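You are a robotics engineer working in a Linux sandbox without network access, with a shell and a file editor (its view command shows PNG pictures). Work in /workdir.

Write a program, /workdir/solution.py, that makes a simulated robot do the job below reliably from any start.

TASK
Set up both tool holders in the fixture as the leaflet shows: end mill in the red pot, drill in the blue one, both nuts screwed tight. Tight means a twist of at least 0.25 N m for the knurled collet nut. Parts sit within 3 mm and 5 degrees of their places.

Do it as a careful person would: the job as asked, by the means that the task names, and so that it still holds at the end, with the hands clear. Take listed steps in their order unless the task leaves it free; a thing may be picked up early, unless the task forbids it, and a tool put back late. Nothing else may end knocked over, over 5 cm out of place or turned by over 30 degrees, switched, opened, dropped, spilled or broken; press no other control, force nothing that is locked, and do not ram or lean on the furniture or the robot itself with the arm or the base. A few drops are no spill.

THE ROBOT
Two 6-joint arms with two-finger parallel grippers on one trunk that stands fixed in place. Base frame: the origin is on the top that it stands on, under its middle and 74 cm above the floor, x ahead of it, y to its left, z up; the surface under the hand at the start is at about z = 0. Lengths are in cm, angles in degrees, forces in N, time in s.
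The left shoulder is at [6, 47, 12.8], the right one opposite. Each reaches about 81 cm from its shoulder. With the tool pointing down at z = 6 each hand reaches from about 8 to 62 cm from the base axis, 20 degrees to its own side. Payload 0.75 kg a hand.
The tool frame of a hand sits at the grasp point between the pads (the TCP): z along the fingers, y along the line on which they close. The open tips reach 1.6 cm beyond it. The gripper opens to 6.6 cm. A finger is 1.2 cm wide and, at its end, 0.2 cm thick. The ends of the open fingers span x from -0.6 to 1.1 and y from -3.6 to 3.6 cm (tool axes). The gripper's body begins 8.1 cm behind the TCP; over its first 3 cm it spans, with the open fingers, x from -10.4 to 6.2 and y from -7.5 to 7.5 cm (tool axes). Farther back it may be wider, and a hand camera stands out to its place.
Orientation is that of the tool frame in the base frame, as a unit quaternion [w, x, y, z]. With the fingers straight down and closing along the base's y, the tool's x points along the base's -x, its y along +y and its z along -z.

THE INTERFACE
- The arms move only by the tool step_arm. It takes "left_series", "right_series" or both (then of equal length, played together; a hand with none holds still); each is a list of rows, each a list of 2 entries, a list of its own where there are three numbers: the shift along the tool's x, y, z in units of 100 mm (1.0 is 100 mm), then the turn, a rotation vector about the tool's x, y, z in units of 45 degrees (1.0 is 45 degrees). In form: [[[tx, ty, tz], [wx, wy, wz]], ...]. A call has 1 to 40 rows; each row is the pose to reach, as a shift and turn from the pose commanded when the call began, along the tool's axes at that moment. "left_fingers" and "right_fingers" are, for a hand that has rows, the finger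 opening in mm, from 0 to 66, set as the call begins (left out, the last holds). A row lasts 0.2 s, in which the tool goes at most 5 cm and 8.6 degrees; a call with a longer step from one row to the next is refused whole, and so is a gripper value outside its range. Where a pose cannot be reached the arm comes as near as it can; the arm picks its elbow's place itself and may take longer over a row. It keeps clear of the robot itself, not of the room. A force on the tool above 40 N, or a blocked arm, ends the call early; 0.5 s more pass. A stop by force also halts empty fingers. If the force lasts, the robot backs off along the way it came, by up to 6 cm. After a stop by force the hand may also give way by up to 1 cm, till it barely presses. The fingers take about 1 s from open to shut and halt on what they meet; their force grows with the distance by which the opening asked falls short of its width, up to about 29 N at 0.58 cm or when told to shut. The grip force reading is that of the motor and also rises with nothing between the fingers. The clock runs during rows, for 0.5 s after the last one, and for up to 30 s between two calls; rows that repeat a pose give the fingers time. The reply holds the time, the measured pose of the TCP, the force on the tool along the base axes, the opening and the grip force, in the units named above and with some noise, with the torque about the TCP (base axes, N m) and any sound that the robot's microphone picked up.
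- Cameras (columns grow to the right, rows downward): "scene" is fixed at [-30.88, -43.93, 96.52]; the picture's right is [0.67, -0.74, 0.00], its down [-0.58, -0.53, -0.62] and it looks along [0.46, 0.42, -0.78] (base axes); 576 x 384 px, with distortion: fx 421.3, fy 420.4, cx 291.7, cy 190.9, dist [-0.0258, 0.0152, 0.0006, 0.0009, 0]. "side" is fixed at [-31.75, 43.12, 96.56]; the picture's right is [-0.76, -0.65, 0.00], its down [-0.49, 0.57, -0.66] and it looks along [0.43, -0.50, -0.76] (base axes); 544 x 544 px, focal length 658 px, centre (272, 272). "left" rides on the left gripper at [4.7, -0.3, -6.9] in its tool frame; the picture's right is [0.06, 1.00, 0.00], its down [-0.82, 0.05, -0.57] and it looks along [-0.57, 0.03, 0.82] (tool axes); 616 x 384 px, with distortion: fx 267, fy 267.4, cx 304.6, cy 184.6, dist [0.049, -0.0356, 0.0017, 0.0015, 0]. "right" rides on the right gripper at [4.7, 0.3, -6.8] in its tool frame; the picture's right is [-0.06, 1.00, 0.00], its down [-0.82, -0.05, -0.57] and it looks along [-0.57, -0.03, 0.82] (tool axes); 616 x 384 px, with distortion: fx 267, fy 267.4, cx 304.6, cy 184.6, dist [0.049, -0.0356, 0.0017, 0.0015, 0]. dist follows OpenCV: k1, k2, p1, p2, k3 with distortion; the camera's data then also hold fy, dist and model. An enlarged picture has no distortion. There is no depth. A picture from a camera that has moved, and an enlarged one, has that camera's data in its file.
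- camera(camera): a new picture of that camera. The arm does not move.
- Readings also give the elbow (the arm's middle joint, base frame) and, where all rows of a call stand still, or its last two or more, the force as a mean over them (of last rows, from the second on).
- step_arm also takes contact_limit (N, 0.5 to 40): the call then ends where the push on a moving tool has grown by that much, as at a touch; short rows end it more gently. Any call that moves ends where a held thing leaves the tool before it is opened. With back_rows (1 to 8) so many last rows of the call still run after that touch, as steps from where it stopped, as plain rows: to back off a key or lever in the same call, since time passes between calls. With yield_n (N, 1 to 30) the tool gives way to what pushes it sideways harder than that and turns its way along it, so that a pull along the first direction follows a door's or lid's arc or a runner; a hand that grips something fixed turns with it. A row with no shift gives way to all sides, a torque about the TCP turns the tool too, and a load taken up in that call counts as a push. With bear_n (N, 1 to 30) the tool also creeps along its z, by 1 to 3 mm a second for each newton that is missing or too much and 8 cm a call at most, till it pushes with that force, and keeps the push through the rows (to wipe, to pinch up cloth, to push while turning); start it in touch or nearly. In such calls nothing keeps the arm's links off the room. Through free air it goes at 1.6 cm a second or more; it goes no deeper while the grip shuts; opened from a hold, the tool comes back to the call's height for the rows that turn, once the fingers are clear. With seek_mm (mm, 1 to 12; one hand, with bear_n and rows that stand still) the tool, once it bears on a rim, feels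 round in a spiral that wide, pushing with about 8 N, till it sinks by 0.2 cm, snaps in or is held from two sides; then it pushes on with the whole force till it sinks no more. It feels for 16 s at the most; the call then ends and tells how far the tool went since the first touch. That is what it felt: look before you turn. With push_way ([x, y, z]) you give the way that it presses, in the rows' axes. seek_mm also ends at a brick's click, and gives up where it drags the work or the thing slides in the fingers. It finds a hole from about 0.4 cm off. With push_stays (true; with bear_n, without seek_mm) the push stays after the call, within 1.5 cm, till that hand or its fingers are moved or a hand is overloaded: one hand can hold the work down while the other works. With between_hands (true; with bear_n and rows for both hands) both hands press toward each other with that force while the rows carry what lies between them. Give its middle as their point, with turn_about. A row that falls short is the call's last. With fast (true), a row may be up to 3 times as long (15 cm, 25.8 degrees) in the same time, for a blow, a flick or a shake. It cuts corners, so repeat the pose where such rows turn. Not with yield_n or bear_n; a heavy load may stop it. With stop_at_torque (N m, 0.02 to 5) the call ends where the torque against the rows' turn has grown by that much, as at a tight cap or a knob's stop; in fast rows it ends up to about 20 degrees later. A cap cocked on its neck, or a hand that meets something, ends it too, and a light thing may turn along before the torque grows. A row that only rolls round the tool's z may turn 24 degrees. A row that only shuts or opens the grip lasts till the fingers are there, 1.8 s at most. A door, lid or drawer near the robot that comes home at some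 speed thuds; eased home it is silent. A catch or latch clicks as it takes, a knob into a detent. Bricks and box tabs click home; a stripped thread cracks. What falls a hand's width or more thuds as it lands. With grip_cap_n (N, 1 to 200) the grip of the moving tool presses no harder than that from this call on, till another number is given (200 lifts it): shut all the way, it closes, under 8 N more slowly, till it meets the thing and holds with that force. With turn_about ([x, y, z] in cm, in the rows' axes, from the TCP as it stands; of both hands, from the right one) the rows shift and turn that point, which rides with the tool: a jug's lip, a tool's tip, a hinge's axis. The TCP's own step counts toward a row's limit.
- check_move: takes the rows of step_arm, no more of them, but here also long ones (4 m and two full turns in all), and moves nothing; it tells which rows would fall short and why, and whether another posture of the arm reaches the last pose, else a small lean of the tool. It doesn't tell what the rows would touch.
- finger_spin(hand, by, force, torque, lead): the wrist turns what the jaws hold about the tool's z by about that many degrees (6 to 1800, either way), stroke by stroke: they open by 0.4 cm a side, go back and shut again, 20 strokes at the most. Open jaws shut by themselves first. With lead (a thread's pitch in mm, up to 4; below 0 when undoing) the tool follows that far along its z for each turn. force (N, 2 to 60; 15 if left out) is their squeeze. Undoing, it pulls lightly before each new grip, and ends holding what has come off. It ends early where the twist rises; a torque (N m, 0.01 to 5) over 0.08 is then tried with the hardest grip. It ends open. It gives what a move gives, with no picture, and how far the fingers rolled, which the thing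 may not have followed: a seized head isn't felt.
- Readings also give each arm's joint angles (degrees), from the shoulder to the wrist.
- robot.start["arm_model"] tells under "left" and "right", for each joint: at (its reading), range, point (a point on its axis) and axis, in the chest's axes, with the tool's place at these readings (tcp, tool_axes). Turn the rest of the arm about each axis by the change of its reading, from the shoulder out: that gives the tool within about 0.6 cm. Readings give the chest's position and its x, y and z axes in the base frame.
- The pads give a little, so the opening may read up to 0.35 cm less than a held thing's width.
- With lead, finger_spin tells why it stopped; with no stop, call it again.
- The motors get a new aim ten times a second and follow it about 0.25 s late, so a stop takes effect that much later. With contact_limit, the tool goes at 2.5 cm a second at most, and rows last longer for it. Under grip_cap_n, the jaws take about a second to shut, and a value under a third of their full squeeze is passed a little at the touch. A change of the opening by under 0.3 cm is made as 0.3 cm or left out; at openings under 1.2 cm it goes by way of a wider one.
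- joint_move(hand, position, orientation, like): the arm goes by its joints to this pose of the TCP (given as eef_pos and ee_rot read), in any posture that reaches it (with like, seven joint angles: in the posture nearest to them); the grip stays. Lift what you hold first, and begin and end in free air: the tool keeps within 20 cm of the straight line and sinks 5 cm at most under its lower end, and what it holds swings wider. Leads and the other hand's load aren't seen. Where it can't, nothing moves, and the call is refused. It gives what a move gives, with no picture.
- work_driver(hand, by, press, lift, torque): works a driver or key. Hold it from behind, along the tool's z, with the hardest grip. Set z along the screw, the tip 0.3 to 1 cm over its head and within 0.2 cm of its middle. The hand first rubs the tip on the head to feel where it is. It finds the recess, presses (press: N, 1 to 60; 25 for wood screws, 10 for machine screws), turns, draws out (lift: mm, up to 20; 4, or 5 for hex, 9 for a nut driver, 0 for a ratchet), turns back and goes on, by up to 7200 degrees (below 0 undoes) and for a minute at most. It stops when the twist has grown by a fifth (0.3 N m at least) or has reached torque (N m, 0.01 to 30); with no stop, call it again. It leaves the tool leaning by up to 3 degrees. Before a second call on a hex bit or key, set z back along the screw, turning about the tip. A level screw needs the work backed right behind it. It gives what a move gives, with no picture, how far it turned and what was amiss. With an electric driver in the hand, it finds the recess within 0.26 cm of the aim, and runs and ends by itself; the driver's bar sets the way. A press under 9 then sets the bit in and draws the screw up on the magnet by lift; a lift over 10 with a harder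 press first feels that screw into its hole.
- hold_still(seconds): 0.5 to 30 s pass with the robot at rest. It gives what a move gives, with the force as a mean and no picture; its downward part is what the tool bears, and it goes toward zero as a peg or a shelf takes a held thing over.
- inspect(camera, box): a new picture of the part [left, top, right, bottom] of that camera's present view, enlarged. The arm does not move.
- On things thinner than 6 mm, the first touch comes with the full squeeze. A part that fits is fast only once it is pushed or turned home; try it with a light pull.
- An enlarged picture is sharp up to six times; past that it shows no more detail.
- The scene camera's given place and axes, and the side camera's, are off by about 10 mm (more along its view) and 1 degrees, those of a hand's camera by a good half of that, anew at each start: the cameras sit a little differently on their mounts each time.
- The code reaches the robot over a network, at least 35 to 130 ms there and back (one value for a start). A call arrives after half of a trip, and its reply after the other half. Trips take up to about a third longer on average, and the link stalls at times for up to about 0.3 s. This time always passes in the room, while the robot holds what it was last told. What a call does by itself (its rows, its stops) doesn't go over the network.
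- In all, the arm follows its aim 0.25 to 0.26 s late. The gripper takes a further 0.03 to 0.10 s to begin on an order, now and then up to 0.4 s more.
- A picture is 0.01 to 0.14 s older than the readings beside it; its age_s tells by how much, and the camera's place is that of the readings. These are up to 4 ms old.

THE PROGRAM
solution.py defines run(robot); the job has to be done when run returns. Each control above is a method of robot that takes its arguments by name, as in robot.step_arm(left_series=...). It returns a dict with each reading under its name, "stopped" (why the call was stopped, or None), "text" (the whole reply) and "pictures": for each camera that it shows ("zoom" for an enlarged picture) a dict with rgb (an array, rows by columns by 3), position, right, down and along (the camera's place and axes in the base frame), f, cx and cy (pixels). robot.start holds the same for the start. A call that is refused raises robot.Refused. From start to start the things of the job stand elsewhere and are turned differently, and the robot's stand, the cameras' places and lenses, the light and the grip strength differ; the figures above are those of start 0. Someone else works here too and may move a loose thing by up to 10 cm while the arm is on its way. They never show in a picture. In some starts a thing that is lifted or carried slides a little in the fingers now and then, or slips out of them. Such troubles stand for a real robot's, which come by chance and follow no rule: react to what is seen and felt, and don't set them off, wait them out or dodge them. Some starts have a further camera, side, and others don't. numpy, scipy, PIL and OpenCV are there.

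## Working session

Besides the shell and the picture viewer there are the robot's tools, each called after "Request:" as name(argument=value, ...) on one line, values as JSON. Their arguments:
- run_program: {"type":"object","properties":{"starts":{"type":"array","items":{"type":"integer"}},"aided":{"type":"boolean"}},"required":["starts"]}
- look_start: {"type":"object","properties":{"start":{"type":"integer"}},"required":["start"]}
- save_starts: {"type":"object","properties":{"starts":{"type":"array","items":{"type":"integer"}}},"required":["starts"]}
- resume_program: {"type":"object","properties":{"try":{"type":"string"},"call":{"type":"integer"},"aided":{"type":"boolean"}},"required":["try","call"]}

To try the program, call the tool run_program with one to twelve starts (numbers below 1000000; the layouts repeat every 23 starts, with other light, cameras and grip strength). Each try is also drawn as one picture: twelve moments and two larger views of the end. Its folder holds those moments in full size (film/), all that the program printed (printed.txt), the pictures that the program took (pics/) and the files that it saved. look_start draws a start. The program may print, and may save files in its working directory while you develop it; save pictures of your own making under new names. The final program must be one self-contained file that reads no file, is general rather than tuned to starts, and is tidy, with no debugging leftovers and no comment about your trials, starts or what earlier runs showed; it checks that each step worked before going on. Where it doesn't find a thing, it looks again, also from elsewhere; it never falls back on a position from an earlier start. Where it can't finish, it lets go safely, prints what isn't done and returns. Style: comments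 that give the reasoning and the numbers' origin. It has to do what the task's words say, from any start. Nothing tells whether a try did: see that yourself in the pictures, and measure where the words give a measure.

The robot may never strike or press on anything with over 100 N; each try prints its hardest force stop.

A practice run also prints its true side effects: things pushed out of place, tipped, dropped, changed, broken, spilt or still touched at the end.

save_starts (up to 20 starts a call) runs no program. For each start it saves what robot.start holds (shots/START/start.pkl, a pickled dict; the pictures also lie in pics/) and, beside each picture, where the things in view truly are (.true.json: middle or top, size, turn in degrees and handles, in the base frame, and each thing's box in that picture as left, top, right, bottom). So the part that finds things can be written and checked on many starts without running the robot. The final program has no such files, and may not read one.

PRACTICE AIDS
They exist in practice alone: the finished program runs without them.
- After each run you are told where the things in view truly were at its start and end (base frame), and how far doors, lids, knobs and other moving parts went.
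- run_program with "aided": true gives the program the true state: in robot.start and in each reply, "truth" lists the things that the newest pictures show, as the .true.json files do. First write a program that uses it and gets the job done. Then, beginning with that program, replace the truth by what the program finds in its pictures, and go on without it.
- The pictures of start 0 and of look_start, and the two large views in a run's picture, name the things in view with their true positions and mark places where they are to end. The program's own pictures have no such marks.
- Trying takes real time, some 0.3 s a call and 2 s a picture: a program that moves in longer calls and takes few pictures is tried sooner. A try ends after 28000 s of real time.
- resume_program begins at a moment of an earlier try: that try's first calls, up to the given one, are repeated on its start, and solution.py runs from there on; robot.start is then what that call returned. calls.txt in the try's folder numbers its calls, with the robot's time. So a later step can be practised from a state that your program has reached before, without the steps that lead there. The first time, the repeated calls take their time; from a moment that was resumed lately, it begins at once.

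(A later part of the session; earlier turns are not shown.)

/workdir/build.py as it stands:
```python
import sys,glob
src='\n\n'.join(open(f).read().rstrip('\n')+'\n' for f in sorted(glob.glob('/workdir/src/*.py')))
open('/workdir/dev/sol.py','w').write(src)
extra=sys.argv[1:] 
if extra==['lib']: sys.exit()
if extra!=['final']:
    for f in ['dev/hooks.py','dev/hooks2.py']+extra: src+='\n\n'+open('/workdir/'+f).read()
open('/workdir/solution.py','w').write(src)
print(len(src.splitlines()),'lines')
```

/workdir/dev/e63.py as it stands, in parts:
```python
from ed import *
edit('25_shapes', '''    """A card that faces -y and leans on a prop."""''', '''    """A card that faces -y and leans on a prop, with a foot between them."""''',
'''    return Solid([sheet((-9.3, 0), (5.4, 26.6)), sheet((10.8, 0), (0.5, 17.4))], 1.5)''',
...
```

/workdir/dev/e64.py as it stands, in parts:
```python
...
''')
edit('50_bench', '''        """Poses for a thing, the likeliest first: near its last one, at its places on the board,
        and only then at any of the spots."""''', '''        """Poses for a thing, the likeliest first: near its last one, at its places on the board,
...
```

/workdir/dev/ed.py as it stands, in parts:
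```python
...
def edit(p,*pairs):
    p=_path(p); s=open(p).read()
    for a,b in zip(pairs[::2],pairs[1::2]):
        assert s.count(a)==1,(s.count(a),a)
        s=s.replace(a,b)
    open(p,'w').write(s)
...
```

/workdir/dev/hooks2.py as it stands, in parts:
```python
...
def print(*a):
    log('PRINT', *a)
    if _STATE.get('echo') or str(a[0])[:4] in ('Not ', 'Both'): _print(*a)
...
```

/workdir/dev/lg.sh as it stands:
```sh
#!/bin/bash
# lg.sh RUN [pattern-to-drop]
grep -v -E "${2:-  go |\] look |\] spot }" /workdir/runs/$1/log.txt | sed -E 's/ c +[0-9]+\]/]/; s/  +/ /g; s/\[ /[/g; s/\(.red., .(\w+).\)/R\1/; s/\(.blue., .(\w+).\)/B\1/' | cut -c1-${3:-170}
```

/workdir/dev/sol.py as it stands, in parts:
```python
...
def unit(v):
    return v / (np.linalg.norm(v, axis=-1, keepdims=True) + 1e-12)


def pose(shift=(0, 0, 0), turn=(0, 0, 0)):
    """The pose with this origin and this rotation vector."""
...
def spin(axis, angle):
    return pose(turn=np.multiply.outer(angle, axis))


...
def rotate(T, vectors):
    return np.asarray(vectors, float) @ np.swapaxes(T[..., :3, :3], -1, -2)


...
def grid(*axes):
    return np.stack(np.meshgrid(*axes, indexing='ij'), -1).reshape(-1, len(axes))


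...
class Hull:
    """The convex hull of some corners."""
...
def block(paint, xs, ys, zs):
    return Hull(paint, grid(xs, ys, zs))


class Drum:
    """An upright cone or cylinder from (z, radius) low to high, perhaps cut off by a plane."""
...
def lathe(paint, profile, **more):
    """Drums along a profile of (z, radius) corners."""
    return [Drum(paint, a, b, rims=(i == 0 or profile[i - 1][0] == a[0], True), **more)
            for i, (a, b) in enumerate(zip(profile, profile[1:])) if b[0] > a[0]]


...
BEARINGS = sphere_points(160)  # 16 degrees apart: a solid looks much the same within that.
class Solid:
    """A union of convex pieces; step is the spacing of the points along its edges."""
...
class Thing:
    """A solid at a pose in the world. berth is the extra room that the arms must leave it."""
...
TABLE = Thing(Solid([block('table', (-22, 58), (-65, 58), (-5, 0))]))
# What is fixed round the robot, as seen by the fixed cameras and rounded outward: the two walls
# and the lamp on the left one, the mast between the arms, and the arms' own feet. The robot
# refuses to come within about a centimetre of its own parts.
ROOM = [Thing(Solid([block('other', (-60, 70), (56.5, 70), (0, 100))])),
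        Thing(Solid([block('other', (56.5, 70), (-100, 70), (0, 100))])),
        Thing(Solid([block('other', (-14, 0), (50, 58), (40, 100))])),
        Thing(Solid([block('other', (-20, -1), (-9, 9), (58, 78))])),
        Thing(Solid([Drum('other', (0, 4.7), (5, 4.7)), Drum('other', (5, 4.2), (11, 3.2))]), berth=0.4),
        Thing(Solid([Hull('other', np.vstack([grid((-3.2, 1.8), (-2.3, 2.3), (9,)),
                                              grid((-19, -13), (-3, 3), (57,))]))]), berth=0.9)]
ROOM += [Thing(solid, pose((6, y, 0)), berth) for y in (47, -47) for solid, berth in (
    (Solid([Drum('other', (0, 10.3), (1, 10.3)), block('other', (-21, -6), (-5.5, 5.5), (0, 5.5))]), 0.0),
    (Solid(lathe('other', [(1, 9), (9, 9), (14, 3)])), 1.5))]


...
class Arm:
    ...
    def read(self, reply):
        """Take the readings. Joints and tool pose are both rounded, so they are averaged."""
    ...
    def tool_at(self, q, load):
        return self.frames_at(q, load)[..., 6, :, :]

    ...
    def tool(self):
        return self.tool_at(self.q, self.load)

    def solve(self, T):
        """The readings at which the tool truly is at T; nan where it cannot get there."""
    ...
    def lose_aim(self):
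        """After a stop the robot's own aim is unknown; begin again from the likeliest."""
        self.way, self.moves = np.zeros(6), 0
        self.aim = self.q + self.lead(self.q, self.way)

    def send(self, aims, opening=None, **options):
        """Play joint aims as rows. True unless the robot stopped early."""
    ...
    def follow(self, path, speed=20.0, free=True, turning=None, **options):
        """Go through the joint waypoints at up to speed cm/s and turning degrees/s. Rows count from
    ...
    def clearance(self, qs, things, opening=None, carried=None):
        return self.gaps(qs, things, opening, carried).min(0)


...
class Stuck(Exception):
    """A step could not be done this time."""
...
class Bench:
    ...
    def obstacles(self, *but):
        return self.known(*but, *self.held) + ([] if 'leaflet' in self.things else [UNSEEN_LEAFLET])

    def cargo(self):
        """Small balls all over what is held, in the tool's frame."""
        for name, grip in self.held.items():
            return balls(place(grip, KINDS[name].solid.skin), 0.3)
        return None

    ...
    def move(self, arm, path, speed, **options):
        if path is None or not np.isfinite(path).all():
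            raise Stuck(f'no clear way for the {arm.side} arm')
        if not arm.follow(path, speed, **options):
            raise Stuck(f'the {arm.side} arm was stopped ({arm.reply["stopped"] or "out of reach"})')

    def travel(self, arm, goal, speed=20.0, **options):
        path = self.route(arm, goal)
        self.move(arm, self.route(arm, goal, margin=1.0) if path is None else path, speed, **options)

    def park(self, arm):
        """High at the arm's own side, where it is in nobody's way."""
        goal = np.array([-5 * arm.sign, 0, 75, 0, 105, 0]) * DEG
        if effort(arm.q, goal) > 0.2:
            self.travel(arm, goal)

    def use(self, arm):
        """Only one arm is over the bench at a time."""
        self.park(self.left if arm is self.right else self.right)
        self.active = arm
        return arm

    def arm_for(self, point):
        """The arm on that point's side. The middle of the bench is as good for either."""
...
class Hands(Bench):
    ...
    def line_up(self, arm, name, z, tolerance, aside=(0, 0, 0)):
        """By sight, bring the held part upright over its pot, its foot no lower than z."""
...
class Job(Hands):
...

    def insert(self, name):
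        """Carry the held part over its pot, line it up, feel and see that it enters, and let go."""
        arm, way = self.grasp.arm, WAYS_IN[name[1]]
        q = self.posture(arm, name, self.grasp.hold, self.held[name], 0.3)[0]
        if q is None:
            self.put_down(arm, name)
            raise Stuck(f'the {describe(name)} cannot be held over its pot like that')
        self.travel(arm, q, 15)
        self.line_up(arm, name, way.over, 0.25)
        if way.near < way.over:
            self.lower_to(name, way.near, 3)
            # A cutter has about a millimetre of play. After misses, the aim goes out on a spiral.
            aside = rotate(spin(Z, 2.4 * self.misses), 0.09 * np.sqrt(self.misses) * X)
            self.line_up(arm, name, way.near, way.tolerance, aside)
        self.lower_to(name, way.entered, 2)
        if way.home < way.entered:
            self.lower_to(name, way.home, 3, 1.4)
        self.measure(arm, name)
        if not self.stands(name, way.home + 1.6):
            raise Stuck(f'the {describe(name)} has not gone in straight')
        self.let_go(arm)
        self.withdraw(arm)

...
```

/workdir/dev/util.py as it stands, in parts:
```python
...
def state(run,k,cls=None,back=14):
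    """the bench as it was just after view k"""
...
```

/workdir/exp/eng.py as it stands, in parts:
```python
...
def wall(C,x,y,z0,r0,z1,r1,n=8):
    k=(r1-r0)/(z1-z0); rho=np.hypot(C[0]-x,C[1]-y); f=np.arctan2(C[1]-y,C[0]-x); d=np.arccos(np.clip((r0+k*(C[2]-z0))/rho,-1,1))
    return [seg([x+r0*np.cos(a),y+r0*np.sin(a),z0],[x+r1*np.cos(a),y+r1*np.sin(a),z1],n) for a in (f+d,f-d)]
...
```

```bash
cd /workdir && for r in 37; do echo "=== $r"; bash dev/lg.sh 030_start$r "nudge|\] spot " 190 | awk -F'[][ ]' '$2>=264 && $2<=320' | cut -c1-170 | head -75; done
```

```text
=== 37
[264 719.4] look 79 right tcp [18.56 -15.83 15.05] q [76. -18. 129. -21. 43. 96.] anch False (0.62, 8, 0.07)
[264 719.4] find Rcutter [27.2 -7.94 0.54] [26.87 -12.08 0.51] tilt 89.5
[264 719.4] choose Rcutter True right (3.5, 1.2, 0.1) open 3.2 foot [3.64 0. 2.7 ] slant 70.0 side 0.0
[265 727.2] go r v 20.0 tcp [27.23 -5.39 8.58] err [0. 0.03 0.15] dq [-0.07 -0.08 -0.19 0.18 0.16 0.12] F [1. 4. 4.] M -0.02
[266 727.2] look 80 right tcp [27.22 -5.37 8.64] q [66. 39. 61. -9. 99. -18.] anch False (0.72, 50, 0.05)
[266 727.2] confirm True [26.31 -11.82 0.39] tilt 89.8 (0.5, 216, 0.03) TRUE d [0.46 -0.29 0.19] tilt 90
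[267 730.6] go r v 7 tcp [26.86 -7.4 1.78] err [-0.09 0.05 -0.1 ] dq [0.17 0. 0.18 -0.09 -0.3 0.03] F [1. 4. 3.] M 0.0
[267 730.6] settle 0.15 miss [0.07 -0.12 -0.09] n 0
[268 731.8] fingers [0] -> 1.09 33.0 z 1.65
[269 733.9] go r v 8 tcp [26.96 -7.56 4.79] err [0.22 -0.08 0.14] dq [-0.08 -0.09 -0.09 -0.5 0.13 -0.2 ] F [1. -2. -7.] M 0.01
[270 733.9] look 81 right tcp [26.98 -7.55 4.85] q [65. 37. 71. -9. 91. -14.] anch False (0.94, 31, 0.09)
[270 733.9] measure foot [3.68 0.06 3.38] slant 61.2 side -0.2 | [26.29 -12.11 2.92] tilt 81.1 alike 1* w 1.09 TRUE d [0.31 0.06 0.14] tilt 90
[271 740.5] go r v 15 tcp [13.82 0.16 22.93] err [-0.08 -0.08 0.28] dq [0.08 -0.45 0.04 -0.21 -0.02 -0.13] F [7. 14. 2.] M 0.19
[272 740.5] look 82 right tcp [13.89 0.16 22.94] q [60. 31. 64. 57. 103. -103.] anch False (0.0, 0, 0.0)
[272 740.5] measure foot [3.72 0.04 3.31] slant 62.5 side -0.1 | [12.83 0.41 18.09] tilt 1.5 alike 1* w 1.09 TRUE d [0.48 0.02 0.17] tilt 9
[272 740.5] PRINT the fixture is not to be seen where it was
[273 742.1] fingers [0] -> 1.09 32.8 z 22.94
[274 742.1] look 83 right tcp [13.9 0.15 22.94] q [60. 31. 64. 57. 103. -103.] anch False (0.0, 0, 0.0)
[274 742.1] measure foot [3.77 0.04 3.24] slant 66.9 side -0.1 | [12.91 0.37 18.08] tilt 5.8 alike 2* w 1.09 TRUE d [0.71 -0.01 0.19] tilt 9
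[275 746.7] go r v 20 tcp [27.16 -8.01 22.76] err [-0.08 -0.02 0.17] dq [0.02 -0.24 0.08 0.13 0.01 0.09] F [3. 6. -2.] M 0.01
[276 746.7] look 84 right tcp [27.21 -7.98 22.84] q [52. 27. 56. 21. 110. -137.] anch True (0.86, 272, 0.09)
[277 749.9] go r v 15 tcp [14.2 0.29 22.24] err [-0.02 -0.01 -0.3 ] dq [0.04 0.09 0.35 -0.27 -0.17 -0.14] F [2. 3. 3.] M 0.24
[278 749.9] look 85 right tcp [14.3 0.3 22.25] q [60. 37. 59. 61. 109. -104.] anch False (0.0, 0, 0.0)
[278 749.9] measure foot [3.77 0.04 3.24] slant 66.9 side -0.1 | [12.8 0.42 17.51] tilt 0.3 alike 2 w 1.09 TRUE d [0.69 0.06 0.14] tilt 3
[278 749.9] settle 0.08 miss [-0.08 0.01 0.29] n 0
[279 751.7] go r v 3 tcp [14.21 0.33 21.26] err [-0.1 0.03 0.02] dq [0.13 -0.12 0.07 -0.1 -0.15 0.15] F [2. 1. 3.] M 0.16
[279 751.7] lower 1.01 short 0.02 tcp [14.21 0.33 21.26] F [1.8, 1.1, 3.1]
[280 751.7] look 86 right tcp [14.25 0.32 21.22] q [60. 37. 60. 61. 109. -106.] anch False (0.0, 0, 0.0)
[280 751.7] measure foot [3.77 0.04 3.24] slant 66.9 side -0.1 | [12.74 0.45 16.48] tilt 0.3 alike 2 w 1.09 TRUE d [0.75 0.03 0.17] tilt 3
[281 753.0] settle 0.07 miss [0.05 0.04 0.42] n 1
[282 755.1] go r v 2 tcp [14.09 0.3 20.52] err [-0.01 -0.04 1.08] dq [-0.23 -0.52 -0.39 1.52 0.66 0.09] F [8. 8. 17.] M 0.26
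[282 755.1] lower 1.38 short 1.08 tcp [14.09 0.3 20.52] F [7.9, 7.6, 16.8]
[282 755.1] PRINT the end mill did not go in
[283 755.9] fingers [0] -> 1.09 33.1 z 20.53
[284 758.5] go r v 5 tcp [13.97 0.37 23.54] err [-0.11 0.07 0.01] dq [0.19 0.07 -0.3 -0.18 -0. 0.29] F [0. 1. -6.] M -0.24
[285 758.5] look 87 right tcp [14.03 0.4 23.55] q [60. 37. 58. 63. 110. -103.] anch False (0.0, 0, 0.0)
[285 758.5] measure foot [3.77 0.04 3.24] slant 66.9 side -0.1 | [12.45 0.61 18.84] tilt 1.3 alike 2 w 1.09 TRUE d [0.77 0.05 0.12] tilt 2
[286 760.5] go r v 15 tcp [14.17 0.38 22.35] err [-0.04 0.08 -0.2 ] dq [0.09 0.26 -0.05 -0.02 -0.08 -0.03] F [2. 0. 2.] M 0.17
[287 760.5] look 88 right tcp [14.24 0.4 22.36] q [60. 37. 58. 61. 110. -104.] anch False (0.0, 0, 0.0)
[287 760.5] measure foot [3.77 0.04 3.24] slant 66.9 side -0.1 | [12.73 0.54 17.62] tilt 0.2 alike 2 w 1.09 TRUE d [0.76 0.06 0.13] tilt 3
[287 760.5] settle 0.10 miss [-0.01 -0.1 0.18] n 0
[288 762.4] go r v 3 tcp [14.16 0.33 21.3 ] err [-0.08 -0.07 0.06] dq [0.09 -0.28 0.2 -0.27 -0.06 0.11] F [1. 3. 2.] M 0.15
[288 762.4] lower 1.12 short 0.06 tcp [14.16 0.33 21.3 ] F [1.2, 2.7, 2.5]
[289 762.4] look 89 right tcp [14.23 0.34 21.33] q [60. 38. 60. 61. 109. -106.] anch False (0.0, 0, 0.0)
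[289 762.4] measure foot [3.77 0.04 3.24] slant 66.9 side -0.1 | [12.73 0.47 16.59] tilt 0.2 alike 2 w 1.09 TRUE d [0.76 0.02 0.06] tilt 3
[299 773.2] settle 0.06 miss [0.03 -0.03 0.77] n 10
[300 775.0] go r v 2 tcp [14.01 0.18 20.55] err [-0.1 -0.03 1.08] dq [0.07 -0.96 -0.59 0.23 0.25 0.66] F [6. 9. 21.] M 0.25
[300 775.0] lower 1.12 short 1.08 tcp [14.01 0.18 20.55] F [5.6, 9.4, 20.6]
[300 775.0] PRINT the end mill did not go in
[301 775.8] fingers [0] -> 1.09 32.8 z 20.55
[302 778.6] go r v 5 tcp [14.07 0.19 23.63] err [0.05 0.01 0.07] dq [-0.02 0.07 -0.32 -0.04 0.14 0.07] F [-2. -3. -8.] M -0.25
[303 778.6] look 90 right tcp [14.12 0.2 23.67] q [60. 36. 57. 61. 110. -103.] anch False (0.0, 0, 0.0)
[303 778.6] measure foot [3.77 0.04 3.24] slant 66.9 side -0.1 | [12.75 0.41 18.89] tilt 1.8 alike 2 w 1.09 TRUE d [0.76 0.06 0.16] tilt 5
[304 780.7] go r v 15 tcp [14.23 0.31 22.48] err [0.01 0.01 -0.06] dq [0.04 0.25 -0.37 -0.11 0.24 0.07] F [2. 3. 3.] M 0.22
[305 780.7] look 91 right tcp [14.29 0.32 22.49] q [60. 37. 58. 61. 110. -104.] anch False (0.0, 0, 0.0)
[305 780.7] measure foot [3.77 0.04 3.24] slant 66.9 side -0.1 | [12.79 0.46 17.75] tilt 0.1 alike 2 w 1.09 TRUE d [0.7 0.04 0.1 ] tilt 3
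[305 780.7] settle 0.07 miss [-0.07 -0.02 0.05] n 0
[306 782.7] go r v 3 tcp [14.26 0.28 21.14] err [-0.03 -0.04 -0.1 ] dq [-0.01 -0.23 0.54 -0.13 -0.3 -0.08] F [3. 5. 2.] M 0.2
[306 782.7] lower 1.25 short -0.10 tcp [14.26 0.28 21.14] F [2.6, 4.9, 1.6]
[307 782.7] look 92 right tcp [14.33 0.29 21.13] q [60. 38. 60. 61. 109. -106.] anch False (0.0, 0, 0.0)
[307 782.7] measure foot [3.77 0.04 3.24] slant 66.9 side -0.1 | [12.81 0.43 16.4 ] tilt 0.3 alike 2 w 1.09 TRUE d [0.77 0.06 0.15] tilt 3
[309 785.1] settle 0.04 miss [-0. -0.03 0.48] n 2
[310 787.1] go r v 2 tcp [14.36 0.45 20.54] err [0.05 -0. 1.09] dq [-0.23 -0.53 -0.62 1.28 0.58 0.75] F [6. 6. 14.] M 0.27
[310 787.1] lower 1.32 short 1.09 tcp [14.36 0.45 20.54] F [5.6, 6.1, 13.7]
[310 787.1] PRINT the end mill did not go in
[311 787.9] fingers [0] -> 1.09 32.8 z 20.53
[312 790.6] go r v 5 tcp [14.29 0.39 23.54] err [-0.06 -0.05 0. ] dq [0.06 -0.07 0.09 -0.07 0.1 0.07] F [-1. -1. -7.] M -0.22
[313 790.6] look 93 right tcp [14.32 0.41 23.57] q [60. 37. 58. 63. 110. -103.] anch False (0.0, 0, 0.0)
[313 790.6] measure foot [3.77 0.04 3.24] slant 66.9 side -0.1 | [12.75 0.62 18.85] tilt 1.2 alike 2 w 1.09 TRUE d [0.78 0.03 0.1 ] tilt 2
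[314 792.5] go r v 15 tcp [14.2 0.28 22.47] err [-0.02 -0.01 -0.08] dq [-0. -0.03 0.25 0.01 -0.1 -0.03] F [3. 3. 4.] M 0.17
[315 792.5] look 94 right tcp [14.28 0.28 22.48] q [60. 37. 59. 62. 110. -104.] anch False (0.0, 0, 0.0)
[315 792.5] measure foot [3.77 0.04 3.24] slant 66.9 side -0.1 | [12.76 0.42 17.74] tilt 0.3 alike 2 w 1.09 TRUE d [0.72 0.08 0.11] tilt 3
[315 792.5] settle 0.04 miss [-0.04 0.02 0.06] n 0
[316 794.6] go r v 3 tcp [14.18 0.26 21.25] err [-0.1 -0.01 0.02] dq [0.13 -0.25 0.22 -0.27 -0.21 0.01] F [2. 3. 3.] M 0.17
[316 794.6] lower 1.24 short 0.02 tcp [14.18 0.26 21.25] F [2.2, 3.4, 3.3]
```

```bash
cd /workdir && bash dev/lg.sh 030_start19 "\] spot " 200 | awk -F'[][ ]' '$2>=43 && $2<=70' | cut -c1-200 | head -60
```

```text
[43 138.2] look 15 left tcp [-2.58 11.77 18.9 ] q [-112. -7. 109. 18. 64. -140.] anch True (0.85, 243, 0.17)
[43 138.2] find Bholder [5.03 7.39 2.29] [11.07 5.13 2.43] tilt 91.2
[43 138.2] choose Bholder True None
[43 138.2] choose Bholder False left (10.3, 3.2, 0.8) open 5.2 foot [8.24 0. 7.42] slant 50.0 side 0.0
[45 156.1] go l v 20.0 tcp [-3.5 11.13 8.1 ] err [-0.06 -0.02 0.28] dq [-0.15 -0.42 0.05 0.2 0.08 -0.15] F [-0. -1. 4.] M 0.23
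[46 156.1] look 16 left tcp [-3.41 11. 8.17] q [-126. 13. 114. 46. 67. 53.] anch False (1.0, 2, 0.07)
[46 156.1] confirm True [11.33 5.1 2.24] tilt 89.3 (0.58, 246, 0.08) TRUE d [0.09 0. 0.08] tilt 91
[47 158.9] !! step_arm None ["left hand out of reach, approached as far as the arm can: row 9 (row 9: the arm would meet the robot's body; short by 0.5 cm and 0.0 degrees)"]
[47 158.9] go l v 7 tcp [0.51 9.34 3.37] err [-0.38 0.2 0.45] dq [-0.71 -0.61 -0.15 -0.6 0.91 0.31] F [-2. -1. 5.] M 0.21
[47 158.9] PRINT the left arm was stopped (out of reach)
[48 159.7] fingers [5.2] -> 5.18 0.1 z 3.35
[49 160.5] !! step_arm None ["left hand out of reach, approached as far as the arm can: row 1 (row 1: the arm would meet the robot's body; short by 0.7 cm and 1.0 degrees)"]
[49 160.5] go l v 10 tcp [0.54 9.37 3.33] err [3.99 -2.04 -5.42] dq [7.11 6.19 3.66 6.22 -10.73 -3.7 ] F [-0. -0. 3.] M 0.19
[49 160.5] PRINT the left arm was stopped (out of reach)
[50 161.3] fingers [5.2] -> 5.18 0.2 z 3.30
[51 162.2] !! step_arm None ["left hand out of reach, approached as far as the arm can: row 1 (row 1: the arm would meet the robot's body; short by 0.6 cm and 1.0 degrees)"]
[51 162.2] go l v 10 tcp [0.54 9.38 3.28] err [3.98 -2.03 -5.41] dq [7.12 6.14 3.7 6.23 -10.8 -3.7 ] F [-1. 0. 4.] M 0.13
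[51 162.2] PRINT the left arm was stopped (out of reach)
[52 163.0] fingers [5.2] -> 5.18 0.1 z 3.27
[53 163.8] !! step_arm None ["left hand out of reach, approached as far as the arm can: row 1 (row 1: the arm would meet the robot's body; short by 0.6 cm and 1.0 degrees)"]
[53 163.8] go l v 10 tcp [0.55 9.41 3.26] err [3.98 -2.03 -5.41] dq [7.11 6.18 3.66 6.24 -10.74 -3.72] F [-1. -0. 4.] M 0.15
[53 163.8] PRINT the left arm was stopped (out of reach)
[54 164.6] fingers [5.2] -> 5.18 0.0 z 3.24
[55 165.5] !! step_arm None ["left hand out of reach, approached as far as the arm can: row 1 (row 1: the arm would meet the robot's body; short by 0.7 cm and 1.0 degrees)"]
[55 165.5] go l v 10 tcp [0.57 9.43 3.23] err [3.98 -2.02 -5.41] dq [7.1 6.17 3.67 6.25 -10.75 -3.72] F [-2. 1. 3.] M 0.13
[55 165.5] PRINT the left arm was stopped (out of reach)
[56 166.3] fingers [5.2] -> 5.18 0.0 z 3.22
[57 167.2] !! step_arm None ["left hand out of reach, approached as far as the arm can: row 1 (row 1: the arm would meet the robot's body; short by 0.7 cm and 1.0 degrees)"]
[57 167.2] go l v 10 tcp [0.58 9.44 3.2 ] err [3.97 -2.02 -5.42] dq [7.08 6.21 3.68 6.33 -10.74 -3.72] F [-1. 1. 3.] M 0.11
[57 167.2] PRINT the left arm was stopped (out of reach)
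[58 168.0] fingers [5.2] -> 5.18 0.0 z 3.19
[59 168.8] !! step_arm None ["left hand out of reach, approached as far as the arm can: row 1 (row 1: the arm would meet the robot's body; short by 0.6 cm and 1.0 degrees)"]
[59 168.8] go l v 10 tcp [0.59 9.46 3.18] err [3.98 -2.01 -5.4 ] dq [7.1 6.17 3.67 6.27 -10.73 -3.74] F [0. 1. 3.] M 0.14
[60 169.6] fingers [5.2] -> 5.18 0.1 z 3.18
[61 170.5] !! step_arm None ["left hand out of reach, approached as far as the arm can: row 1 (row 1: the arm would meet the robot's body; short by 0.7 cm and 1.0 degrees)"]
[61 170.5] go l v 10 tcp [0.61 9.46 3.17] err [4. -2.02 -5.4 ] dq [7.14 6.17 3.66 6.27 -10.75 -3.73] F [0. 1. 2.] M 0.07
[62 171.3] fingers [5.2] -> 5.18 0.1 z 3.15
[63 172.1] !! step_arm None ["left hand out of reach, approached as far as the arm can: row 1 (row 1: the arm would meet the robot's body; short by 0.6 cm and 1.0 degrees)"]
[63 172.1] go l v 10 tcp [0.63 9.47 3.15] err [3.99 -2.01 -5.4 ] dq [7.12 6.19 3.65 6.29 -10.71 -3.77] F [0. 1. 2.] M 0.06
[63 172.1] CHECKPOINT red_holder call 63
[63 172.1] choose Rholder True None
[63 172.1] choose Rholder False None
[63 172.1] choose Bholder False left (10.3, 3.2, 0.8) open 4.4 foot [10.49 0. 2.59] slant 80.0 side 0.0
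[64 185.5] !! step_arm None ["left hand out of reach, approached as far as the arm can: row 1 (row 1: the arm would meet the robot's body; short by 1.1 cm and 1.0 degrees)"]
[64 185.5] go l v 20.0 tcp [0.69 9.53 3. ] err [-0.14 -1.43 -6.81] dq [-15.46 19.51 -2.34 39.26 9.25 -42.45] F [2. 3. 2.] M 0.05
[64 185.5] PRINT the left arm was stopped (out of reach)
[65 186.3] fingers [4.4] -> 4.39 0.0 z 3.00
[66 188.3] go l v 10 tcp [-1.98 10.92 8.99] err [0.13 0.01 -0.28] dq [0.13 0.54 -0.05 0.07 0.16 0.25] F [0. -1. -6.] M -0.18
[67 192.7] go l v 20 tcp [6.17 17.14 30.81] err [-0.04 -0.4 -0.74] dq [0.07 1.27 0.2 0.03 -0.14 0.01] F [0. 5. -4.] M 0.14
[68 192.7] look 17 left tcp [6.25 17.09 30.8 ] q [-103. -3. 82. 22. 111. 43.] anch True (0.85, 298, 0.27)
[69 196.2] go l v 20 tcp [16.88 6.39 19.8 ] err [0. 0.08 0.6 ] dq [0.13 -0.8 -0.03 -0.23 -0.03 0.08] F [-4. 14. -6.] M 0.01
[70 196.2] look 18 left tcp [16.99 6.36 19.75] q [-72. 31. 56. -6. 116. 70.] anch True (0.74, 194, 0.18)
[70 196.2] find Rholder [7.57 9.86 2.14] [1.95 12.94 1.44] tilt 83.8
[70 196.2] choose Rholder True None
[70 196.2] choose Rholder False None
[70 196.2] choose Bholder False left (10.3, 3.2, 0.8) open 4.4 foot [8.24 0. 7.42] slant 50.0 side 0.0
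```

```bash
cd /workdir/dev && cat t64.py t65.py t68.py
```

```text
from t60 import *
cases=[('029_start12',('blue','cutter'),238),('029_start14',('blue','collet'),161),('029_start15',('blue','holder'),52),('029_start16',('blue','collet'),280)]
def case(run,name,n):
    b,R=load(run); K=max(i for i,r in enumerate(R['views']) if r['n']<=n)
    h,R=state(run,K,Job); h.things={k:Thing(FIXTURE if k=='fixture' else KINDS[k].solid,T) for k,T in R['views'][K+1]['things'].items()}
    for nm,ks,mid,foot,st in events(run):
        if nm==name and ks[-1]==K: h.things[name]=Thing(KINDS[name].solid,pose(foot)@aligning(Z,unit(mid-foot)))
    for k,T in R['views'][K]['things'].items(): h.things[k]=Thing(FIXTURE if k=='fixture' else KINDS[k].solid,T)
    return h,K
if __name__=='__main__':
    ims=[]
    for run,name,n in cases:
        h,K=case(run,name,n); ims.append(draw(h.views[-1],[(h.things[name].solid,h.things[name].T)],1.0,text=run))
    cv2.imwrite('/tmp/a.png',np.vstack([np.hstack(ims[i:i+2]) for i in range(0,len(ims),2)]))
from t64 import *
for run,name,n in cases:
    h,K=case(run,name,n); t0=time.time(); o=[]
    for d in (True,False):
        g=h.choose(name,d); o.append(None if g is None else (g.arm.side,tuple(g.hold),g.opening,round(np.arctan2(-g.grip[0,2],-g.grip[2,2])/DEG)))
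    print(run,name,o,'%.1fs'%(time.time()-t0))
h,R=state('029_start13',110,Job); name=('red','collet'); h.views=h.views[-4:]; last=h.things.pop(name)
for _ in range(3):
    T,sure=h.spot(name,TABLE_TOP[np.linalg.norm(TABLE_TOP-last.middle[:2],axis=1)<16],last); print(sure,T is not None and (place(T,KINDS[name].solid.middle),angle_between(T[:3,2],Z)/DEG))
h.things[name]=Thing(KINDS[name].solid,T); g=h.choose(name,True); print(g and (g.hold,round(np.arctan2(-g.grip[0,2],-g.grip[2,2])/DEG)))
# Monte Carlo: which fallen parts can be got at?
from t60 import *
rng=np.random.default_rng(int(sys.argv[1])); part=sys.argv[2]; N=int(sys.argv[3]); res=[]
for run in sys.argv[4:]:
    b,R=load(run); txt=open(f'/workdir/runs/{run}/log.txt').read(); n=int(re.search(r'CHECKPOINT \w+_%s call (\d+)'%part,txt).group(1))
    h,R=state(run,max(i for i,r in enumerate(R['views']) if r['n']<=n),Job); name=('blue',part); solid=KINDS[name].solid; home=h.things[name].middle
    h.done=[k for k in h.things if k in HOLDS and list(SEATS).index(k[1])<list(SEATS).index(part)]; O=h.known(name); keep=dict(h.things)
    for i in range(N):
        while True:
            u=rng.random(); p=home*(1-u)+u*h.over_pot(name,0)[:3,3]+rng.normal(size=3)*5
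            tilt=rng.choice({'collet':[82,82,82,180,0],'nut':[0,180,90],'cutter':[90],'holder':[90,76]}[part])*DEG
            T=spin(Z,rng.uniform(0,7))@spin(Y,tilt)@spin(Z,rng.uniform(0,3)); T[:3,3]=p-place(T,solid.middle); T[2,3]+=sunk(solid,T)
            fl=[f for f in (0,1.5,2.08) if min(t.gap(place(pose(f*Z)@T,solid.skin)).min() for t in O)>-0.01]
            if not fl: continue
            T=pose(fl[0]*Z)@T; m=place(T,solid.middle)
            if fl[0] and min(h.things[k].gap(np.array([[m[0],m[1],1.0]]))[0] for k in ('fixture','board'))>0: continue
            break
        h.things=dict(keep); h.things[name]=Thing(solid,T); moved=0
        while True:
            if h.choose(name,True): r='direct'; break
            apart={o:np.linalg.norm(t.middle-m) for o,t in h.things.items() if o in HOLDS and o not in h.done}
            o=next((o for o in sorted(apart,key=apart.get) if apart[o]<11 and h.choose(o,False)),None)
            if o is None: r='STUCK'; break
            if o==name: r='indirect'; break
            del h.things[o]; moved+=1
        res.append(r+'*'*bool(moved))
        if r=='STUCK': print(run,'stuck',place(inverse(h.things['fixture'].T),m),'world',m,round(tilt/DEG),'axis',rotate(inverse(h.things['fixture'].T),T[:3,2]),flush=True)
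print(part,{r:res.count(r) for r in sorted(set(res))})
```

```bash
cd /workdir/dev && cat ed.py && cat > e80.py <<'E'
from ed import *
edit('25_shapes', '''# What is fixed round the robot, as seen by the fixed cameras and rounded outward: the two walls
# and the lamp on the left one, the mast between the arms, and the arms' own feet. The robot
# refuses to come within about a centimetre of its own parts.
ROOM = [Thing(Solid([block('other', (-60, 70), (56.5, 70), (0, 100))])),
        Thing(Solid([block('other', (56.5, 70), (-100, 70), (0, 100))])),
        Thing(Solid([block('other', (-14, 0), (50, 58), (40, 100))])),
        Thing(Solid([block('other', (-20, -1), (-9, 9), (58, 78))])),
        Thing(Solid([Drum('other', (0, 4.7), (5, 4.7)), Drum('other', (5, 4.2), (11, 3.2))]), berth=0.4),
        Thing(Solid([Hull('other', np.vstack([grid((-3.2, 1.8), (-2.3, 2.3), (9,)),
                                              grid((-19, -13), (-3, 3), (57,))]))]), berth=0.9)]
ROOM += [Thing(solid, pose((6, y, 0)), berth) for y in (47, -47) for solid, berth in (
    (Solid([Drum('other', (0, 10.3), (1, 10.3)), block('other', (-21, -6), (-5.5, 5.5), (0, 5.5))]), 0.0),
    (Solid(lathe('other', [(1, 9), (9, 9), (14, 3)])), 1.5))]
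''', '''# What is fixed, as seen by the fixed cameras and rounded outward. First the robot's own parts,
# which it refuses to come near: the mast's foot, pole and head, and each arm's plate, box and foot.
TRUNK = [Thing(Solid(lathe('other', [(0, 4.7), (5, 4.7), (5, 4.2), (11, 3.2)])), berth=0.9),
         Thing(Solid([Hull('other', np.vstack([grid((-3.2, 1.8), (-2.3, 2.3), (9,)),
                                               grid((-19, -13), (-3, 3), (57,))]))]), berth=1.1),
         Thing(Solid([block('other', (-20, -1), (-9, 9), (58, 78))]))]
TRUNK += [Thing(Solid(pieces), pose((6, y, 0)), berth) for y in (47, -47) for pieces, berth in (
    ([Drum('other', (0, 10.3), (1, 10.3))], 0.0),
    ([block('other', (-21, -6), (-5.5, 5.5), (0, 5.5))], 2.0),
    (lathe('other', [(1, 9), (9, 9), (14, 3)]), 1.5))]
# Then the wall at the left, the wall ahead, and the lamp on the left wall.
ROOM = TRUNK + [Thing(Solid([block('other', (-60, 70), (56.5, 70), (0, 100))])),
                Thing(Solid([block('other', (56.5, 70), (-100, 70), (0, 100))])),
                Thing(Solid([block('other', (-14, 0), (50, 58), (40, 100))]))]
''')
edit('50_bench', '''        if not arm.follow(path, speed, **options):
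            raise Stuck(f'the {arm.side} arm was stopped ({arm.reply["stopped"] or "out of reach"})')
''', '''        if not arm.follow(path, speed, **options):
            reason = arm.reply['stopped'] or 'out of reach'
            if "robot's body" in arm.reply['text']:
                self.shy_away(arm)
            raise Stuck(f'the {arm.side} arm was stopped ({reason})')

    def shy_away(self, arm):
        """The robot judges its distance from its own parts by the bare readings. Where it has
        refused to go on, the nearest part gets a wider berth. Small steps away from there are
        refused as well, so the hand makes one of 2.5 cm, to where it has the most room."""
        gaps = arm.gaps(arm.q[None], TRUNK)[2:, 0]
        if gaps.min() < 3:
            TRUNK[gaps.argmin()].berth += max(gaps.min(), 0) + 0.3
        steps = arm.solve(pose(np.multiply.outer(BEARINGS, (0.8, 1.6, 2.5)).swapaxes(1, 2)) @ arm.tool)
        steps = steps[np.isfinite(steps).all((1, 2))]
        if len(steps):
            room = arm.clearance(steps.reshape(-1, 6), self.obstacles(), carried=self.cargo())
            best = steps[room.reshape(-1, 3).sum(1).argmax(), -1]
            arm.send(np.tile(arm.aim + best - arm.q, (2, 1)))
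''')
edit('70_job', '''            # A cutter has about a millimetre of play. After misses, the aim goes out on a spiral.
            aside = rotate(spin(Z, 2.4 * self.misses), 0.09 * np.sqrt(self.misses) * X)
            self.line_up(arm, name, way.near, way.tolerance, aside)
''', '''            self.line_up(arm, name, way.near, way.tolerance, self.guess_aside(arm, name))
''')
edit('70_job', '''    def insert(self, name):
''', '''    def guess_aside(self, arm, name):
        """A cutter has about a millimetre of play. After misses, the aim goes out on a spiral,
        which is drawn out along the line of sight, as the camera judges distance worst."""
        aside = rotate(spin(Z, 2.4 * self.misses), 0.09 * np.sqrt(self.misses) * X)
        sight = rotate(arm.tool, unit(self.held[name][:3, 3] - arm.mount[:3, 3])) * (1, 1, 0)
        return aside * (1 - 0.6 * sight @ sight) + 2.2 * sight * (sight @ aside)

    def insert(self, name):
''')
E
python3 e80.py && cd .. && python3 build.py lib && cd dev && cat > t71.py <<'E'
from t60 import *
for run,K,n in (('030_start19',16,47),('030_start35',22,79),('030_start35',39,136)):
    h,R=state(run,K,Job); a=h.left
    calls=[c for c in R['calls']]; a.read(calls[n-1][2]); a.lose_aim(); t=a.tool.copy(); b=[x.berth for x in TRUNK]
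    a.send=lambda aims: print('step',(a.tool_at(aims[0]-a.aim+a.q,0)-t)[:3,3],'tool z',t[:3,2],'gaps',a.gaps(a.q[None],h.obstacles()).min(),a.gaps((aims[0]-a.aim+a.q)[None],h.obstacles()).min())
    t0=time.time(); h.shy_away(a); print([round(x.berth,1) for x in TRUNK],round(time.time()-t0,1))
    for x,y in zip(TRUNK,b): x.berth=y
E
python3 t71.py
```

```text
def _path(p): return '/workdir/'+p if '/' in p else f'/workdir/src/{p}.py'
def edit(p,*pairs):
    p=_path(p); s=open(p).read()
    for a,b in zip(pairs[::2],pairs[1::2]):
        assert s.count(a)==1,(s.count(a),a)
        s=s.replace(a,b)
    open(p,'w').write(s)
def between(p,a,b,new):
    p=_path(p); s=open(p).read(); i=s.index(a); j=s.index(b,i) if b else len(s)
    open(p,'w').write(s[:i]+new+s[j:])
step [-0.49  1.44  1.98] tool z [ 0.57 -0.29 -0.77] gaps -0.30000000000000004 0.8878768707656443
[np.float64(1.3), 1.1, 0.0, 0.0, 2.0, 1.5, 0.0, 2.0, 1.5] 0.6
step [0.4  1.66 1.83] tool z [ 0.17 -0.49 -0.86] gaps -0.2999999999999998 1.2819220883540412
[np.float64(1.8), 1.1, 0.0, 0.0, 2.0, 1.5, 0.0, 2.0, 1.5] 0.4
step [-0.35 -2.39  0.64] tool z [ 0.43  0.02 -0.9 ] gaps -0.2999999999999998 1.6899783475681058
[0.9, 1.1, 0.0, 0.0, np.float64(2.9), 1.5, 0.0, 2.0, 1.5] 0.3
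```

```bash
cd /workdir && awk 'length>110 {print FILENAME":"FNR": "length}' src/*.py | wc -l; awk 'length>110 {print FILENAME":"FNR": "$0}' src/*.py; awk 'length>100' src/*.py | wc -l; python3 -m pyflakes dev/sol.py 2>&1 | head
```

```text
22
src/25_shapes.py:104:     return grid((-0.1 - 0.364 * back, 0.9 + 0.196 * back), (0.101 * back, 0.169 + 0.445 * back), (1.6 - back,))
src/30_vision.py:171:         matches = np.array([(now * np.roll(then, shift, 0)).sum() for shift in (0, 1, -1, 2, -2, 4, -4, 8, -8)])
src/40_arm.py:254:             aims += list(np.where(moved, leg + self.lead(leg, self.way) + extra * (self.way == onward), self.aim))
src/40_arm.py:282:         return np.maximum(way * (self.q + self.lead(self.q, way) - self.aim), 0.1 * DEG) * (way * self.way < way ** 2)
src/40_arm.py:344:         rows = [thing.gap(points.reshape(-1, 3)).reshape(len(qs), -1) - radii - thing.berth for thing in things]
src/50_bench.py:46:         [resting(collet, [1.7, 2.5, 3.8], [0, 180]), resting(collet, [1.15, 3.25], [83], 12)]), RIGHT_SIDE, SMALL)
src/50_bench.py:251:             good = good[arm.clearance(qs[good], self.obstacles() + LITTER, WIDE_OPEN, self.cargo()) > 2.0][:80]
src/50_bench.py:299:             if (np.abs(place(inverse(before), thing.middle)[:2]) < (7.6, 3.1)).all() and name not in self.held:
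src/50_bench.py:315:             return Fit(FIXTURE, T, [view], [thing for name, thing in things.items() if name != 'fixture'] + ROOM, *how)
src/50_bench.py:334:         scores = [(fit.support + view.rate(FIXTURE, fit.T[None])[0]) * (fit.count > 250 and fit.support > 0.62)
src/50_bench.py:368:             perches = self.things['fixture'].T @ pose(grid(list(POT_X.values()), (0,), (11 if solid is HOLDER else 16,)))
src/50_bench.py:391:             if share > 0.1 and len(votes) > 1 and angle_between(rays[votes, None], rays[votes]).max() > 25 * DEG:
src/50_bench.py:396:                 supports = [Fit(solid, view.witness(solid, T)[1], [view], others, spread / 2).support for view in near]
src/50_bench.py:414:             regions += [TABLE_TOP[part] for part in (left & front, left & ~front, ~left & ~front, ~left & front)
src/50_bench.py:440:     return {'red': 'end mill', 'blue': 'drill'}[colour] if part == 'cutter' else f'{part} for the {colour} pot'
src/60_hands.py:67:         beyond, high, near, low = (arm.solve(pose(z * Z) @ tools) for z in (top + spare, top, bottom + 0.7, bottom))
src/60_hands.py:97:                 low, near, high = (arm.solve(T @ inverse(grips) @ pose(-back * Z)) for back in (0, 0.8, HOVER))
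src/60_hands.py:119:             gaps = np.min([thing.gap(skin.reshape(-1, 3)).reshape(len(rises), -1).min(1) for thing in others], 0)
src/60_hands.py:237:         across, along, swing = grid(np.linspace(-0.4, 0.4, 5), np.r_[0, slides], np.arange(-90, 91, 3) * DEG).T
src/60_hands.py:314:         poses = pose(np.insert(spots, 2, 0, axis=1), np.outer(RNG.uniform(0, 2 * np.pi, len(spots)), Z)) @ level
src/60_hands.py:320:             qs = arm.solve(np.stack([pose(HOVER * Z) @ tools, tools @ pose(-HOVER * Z), pose(3 * Z) @ tools, tools], 1))
src/60_hands.py:341:         self.move(arm, np.vstack([arm.line(pose(shifts[0]) @ arm.tool), arm.solve(pose(shifts) @ arm.tool)]), 6, free=False)
108
python3.13: No module named pyflakes
```

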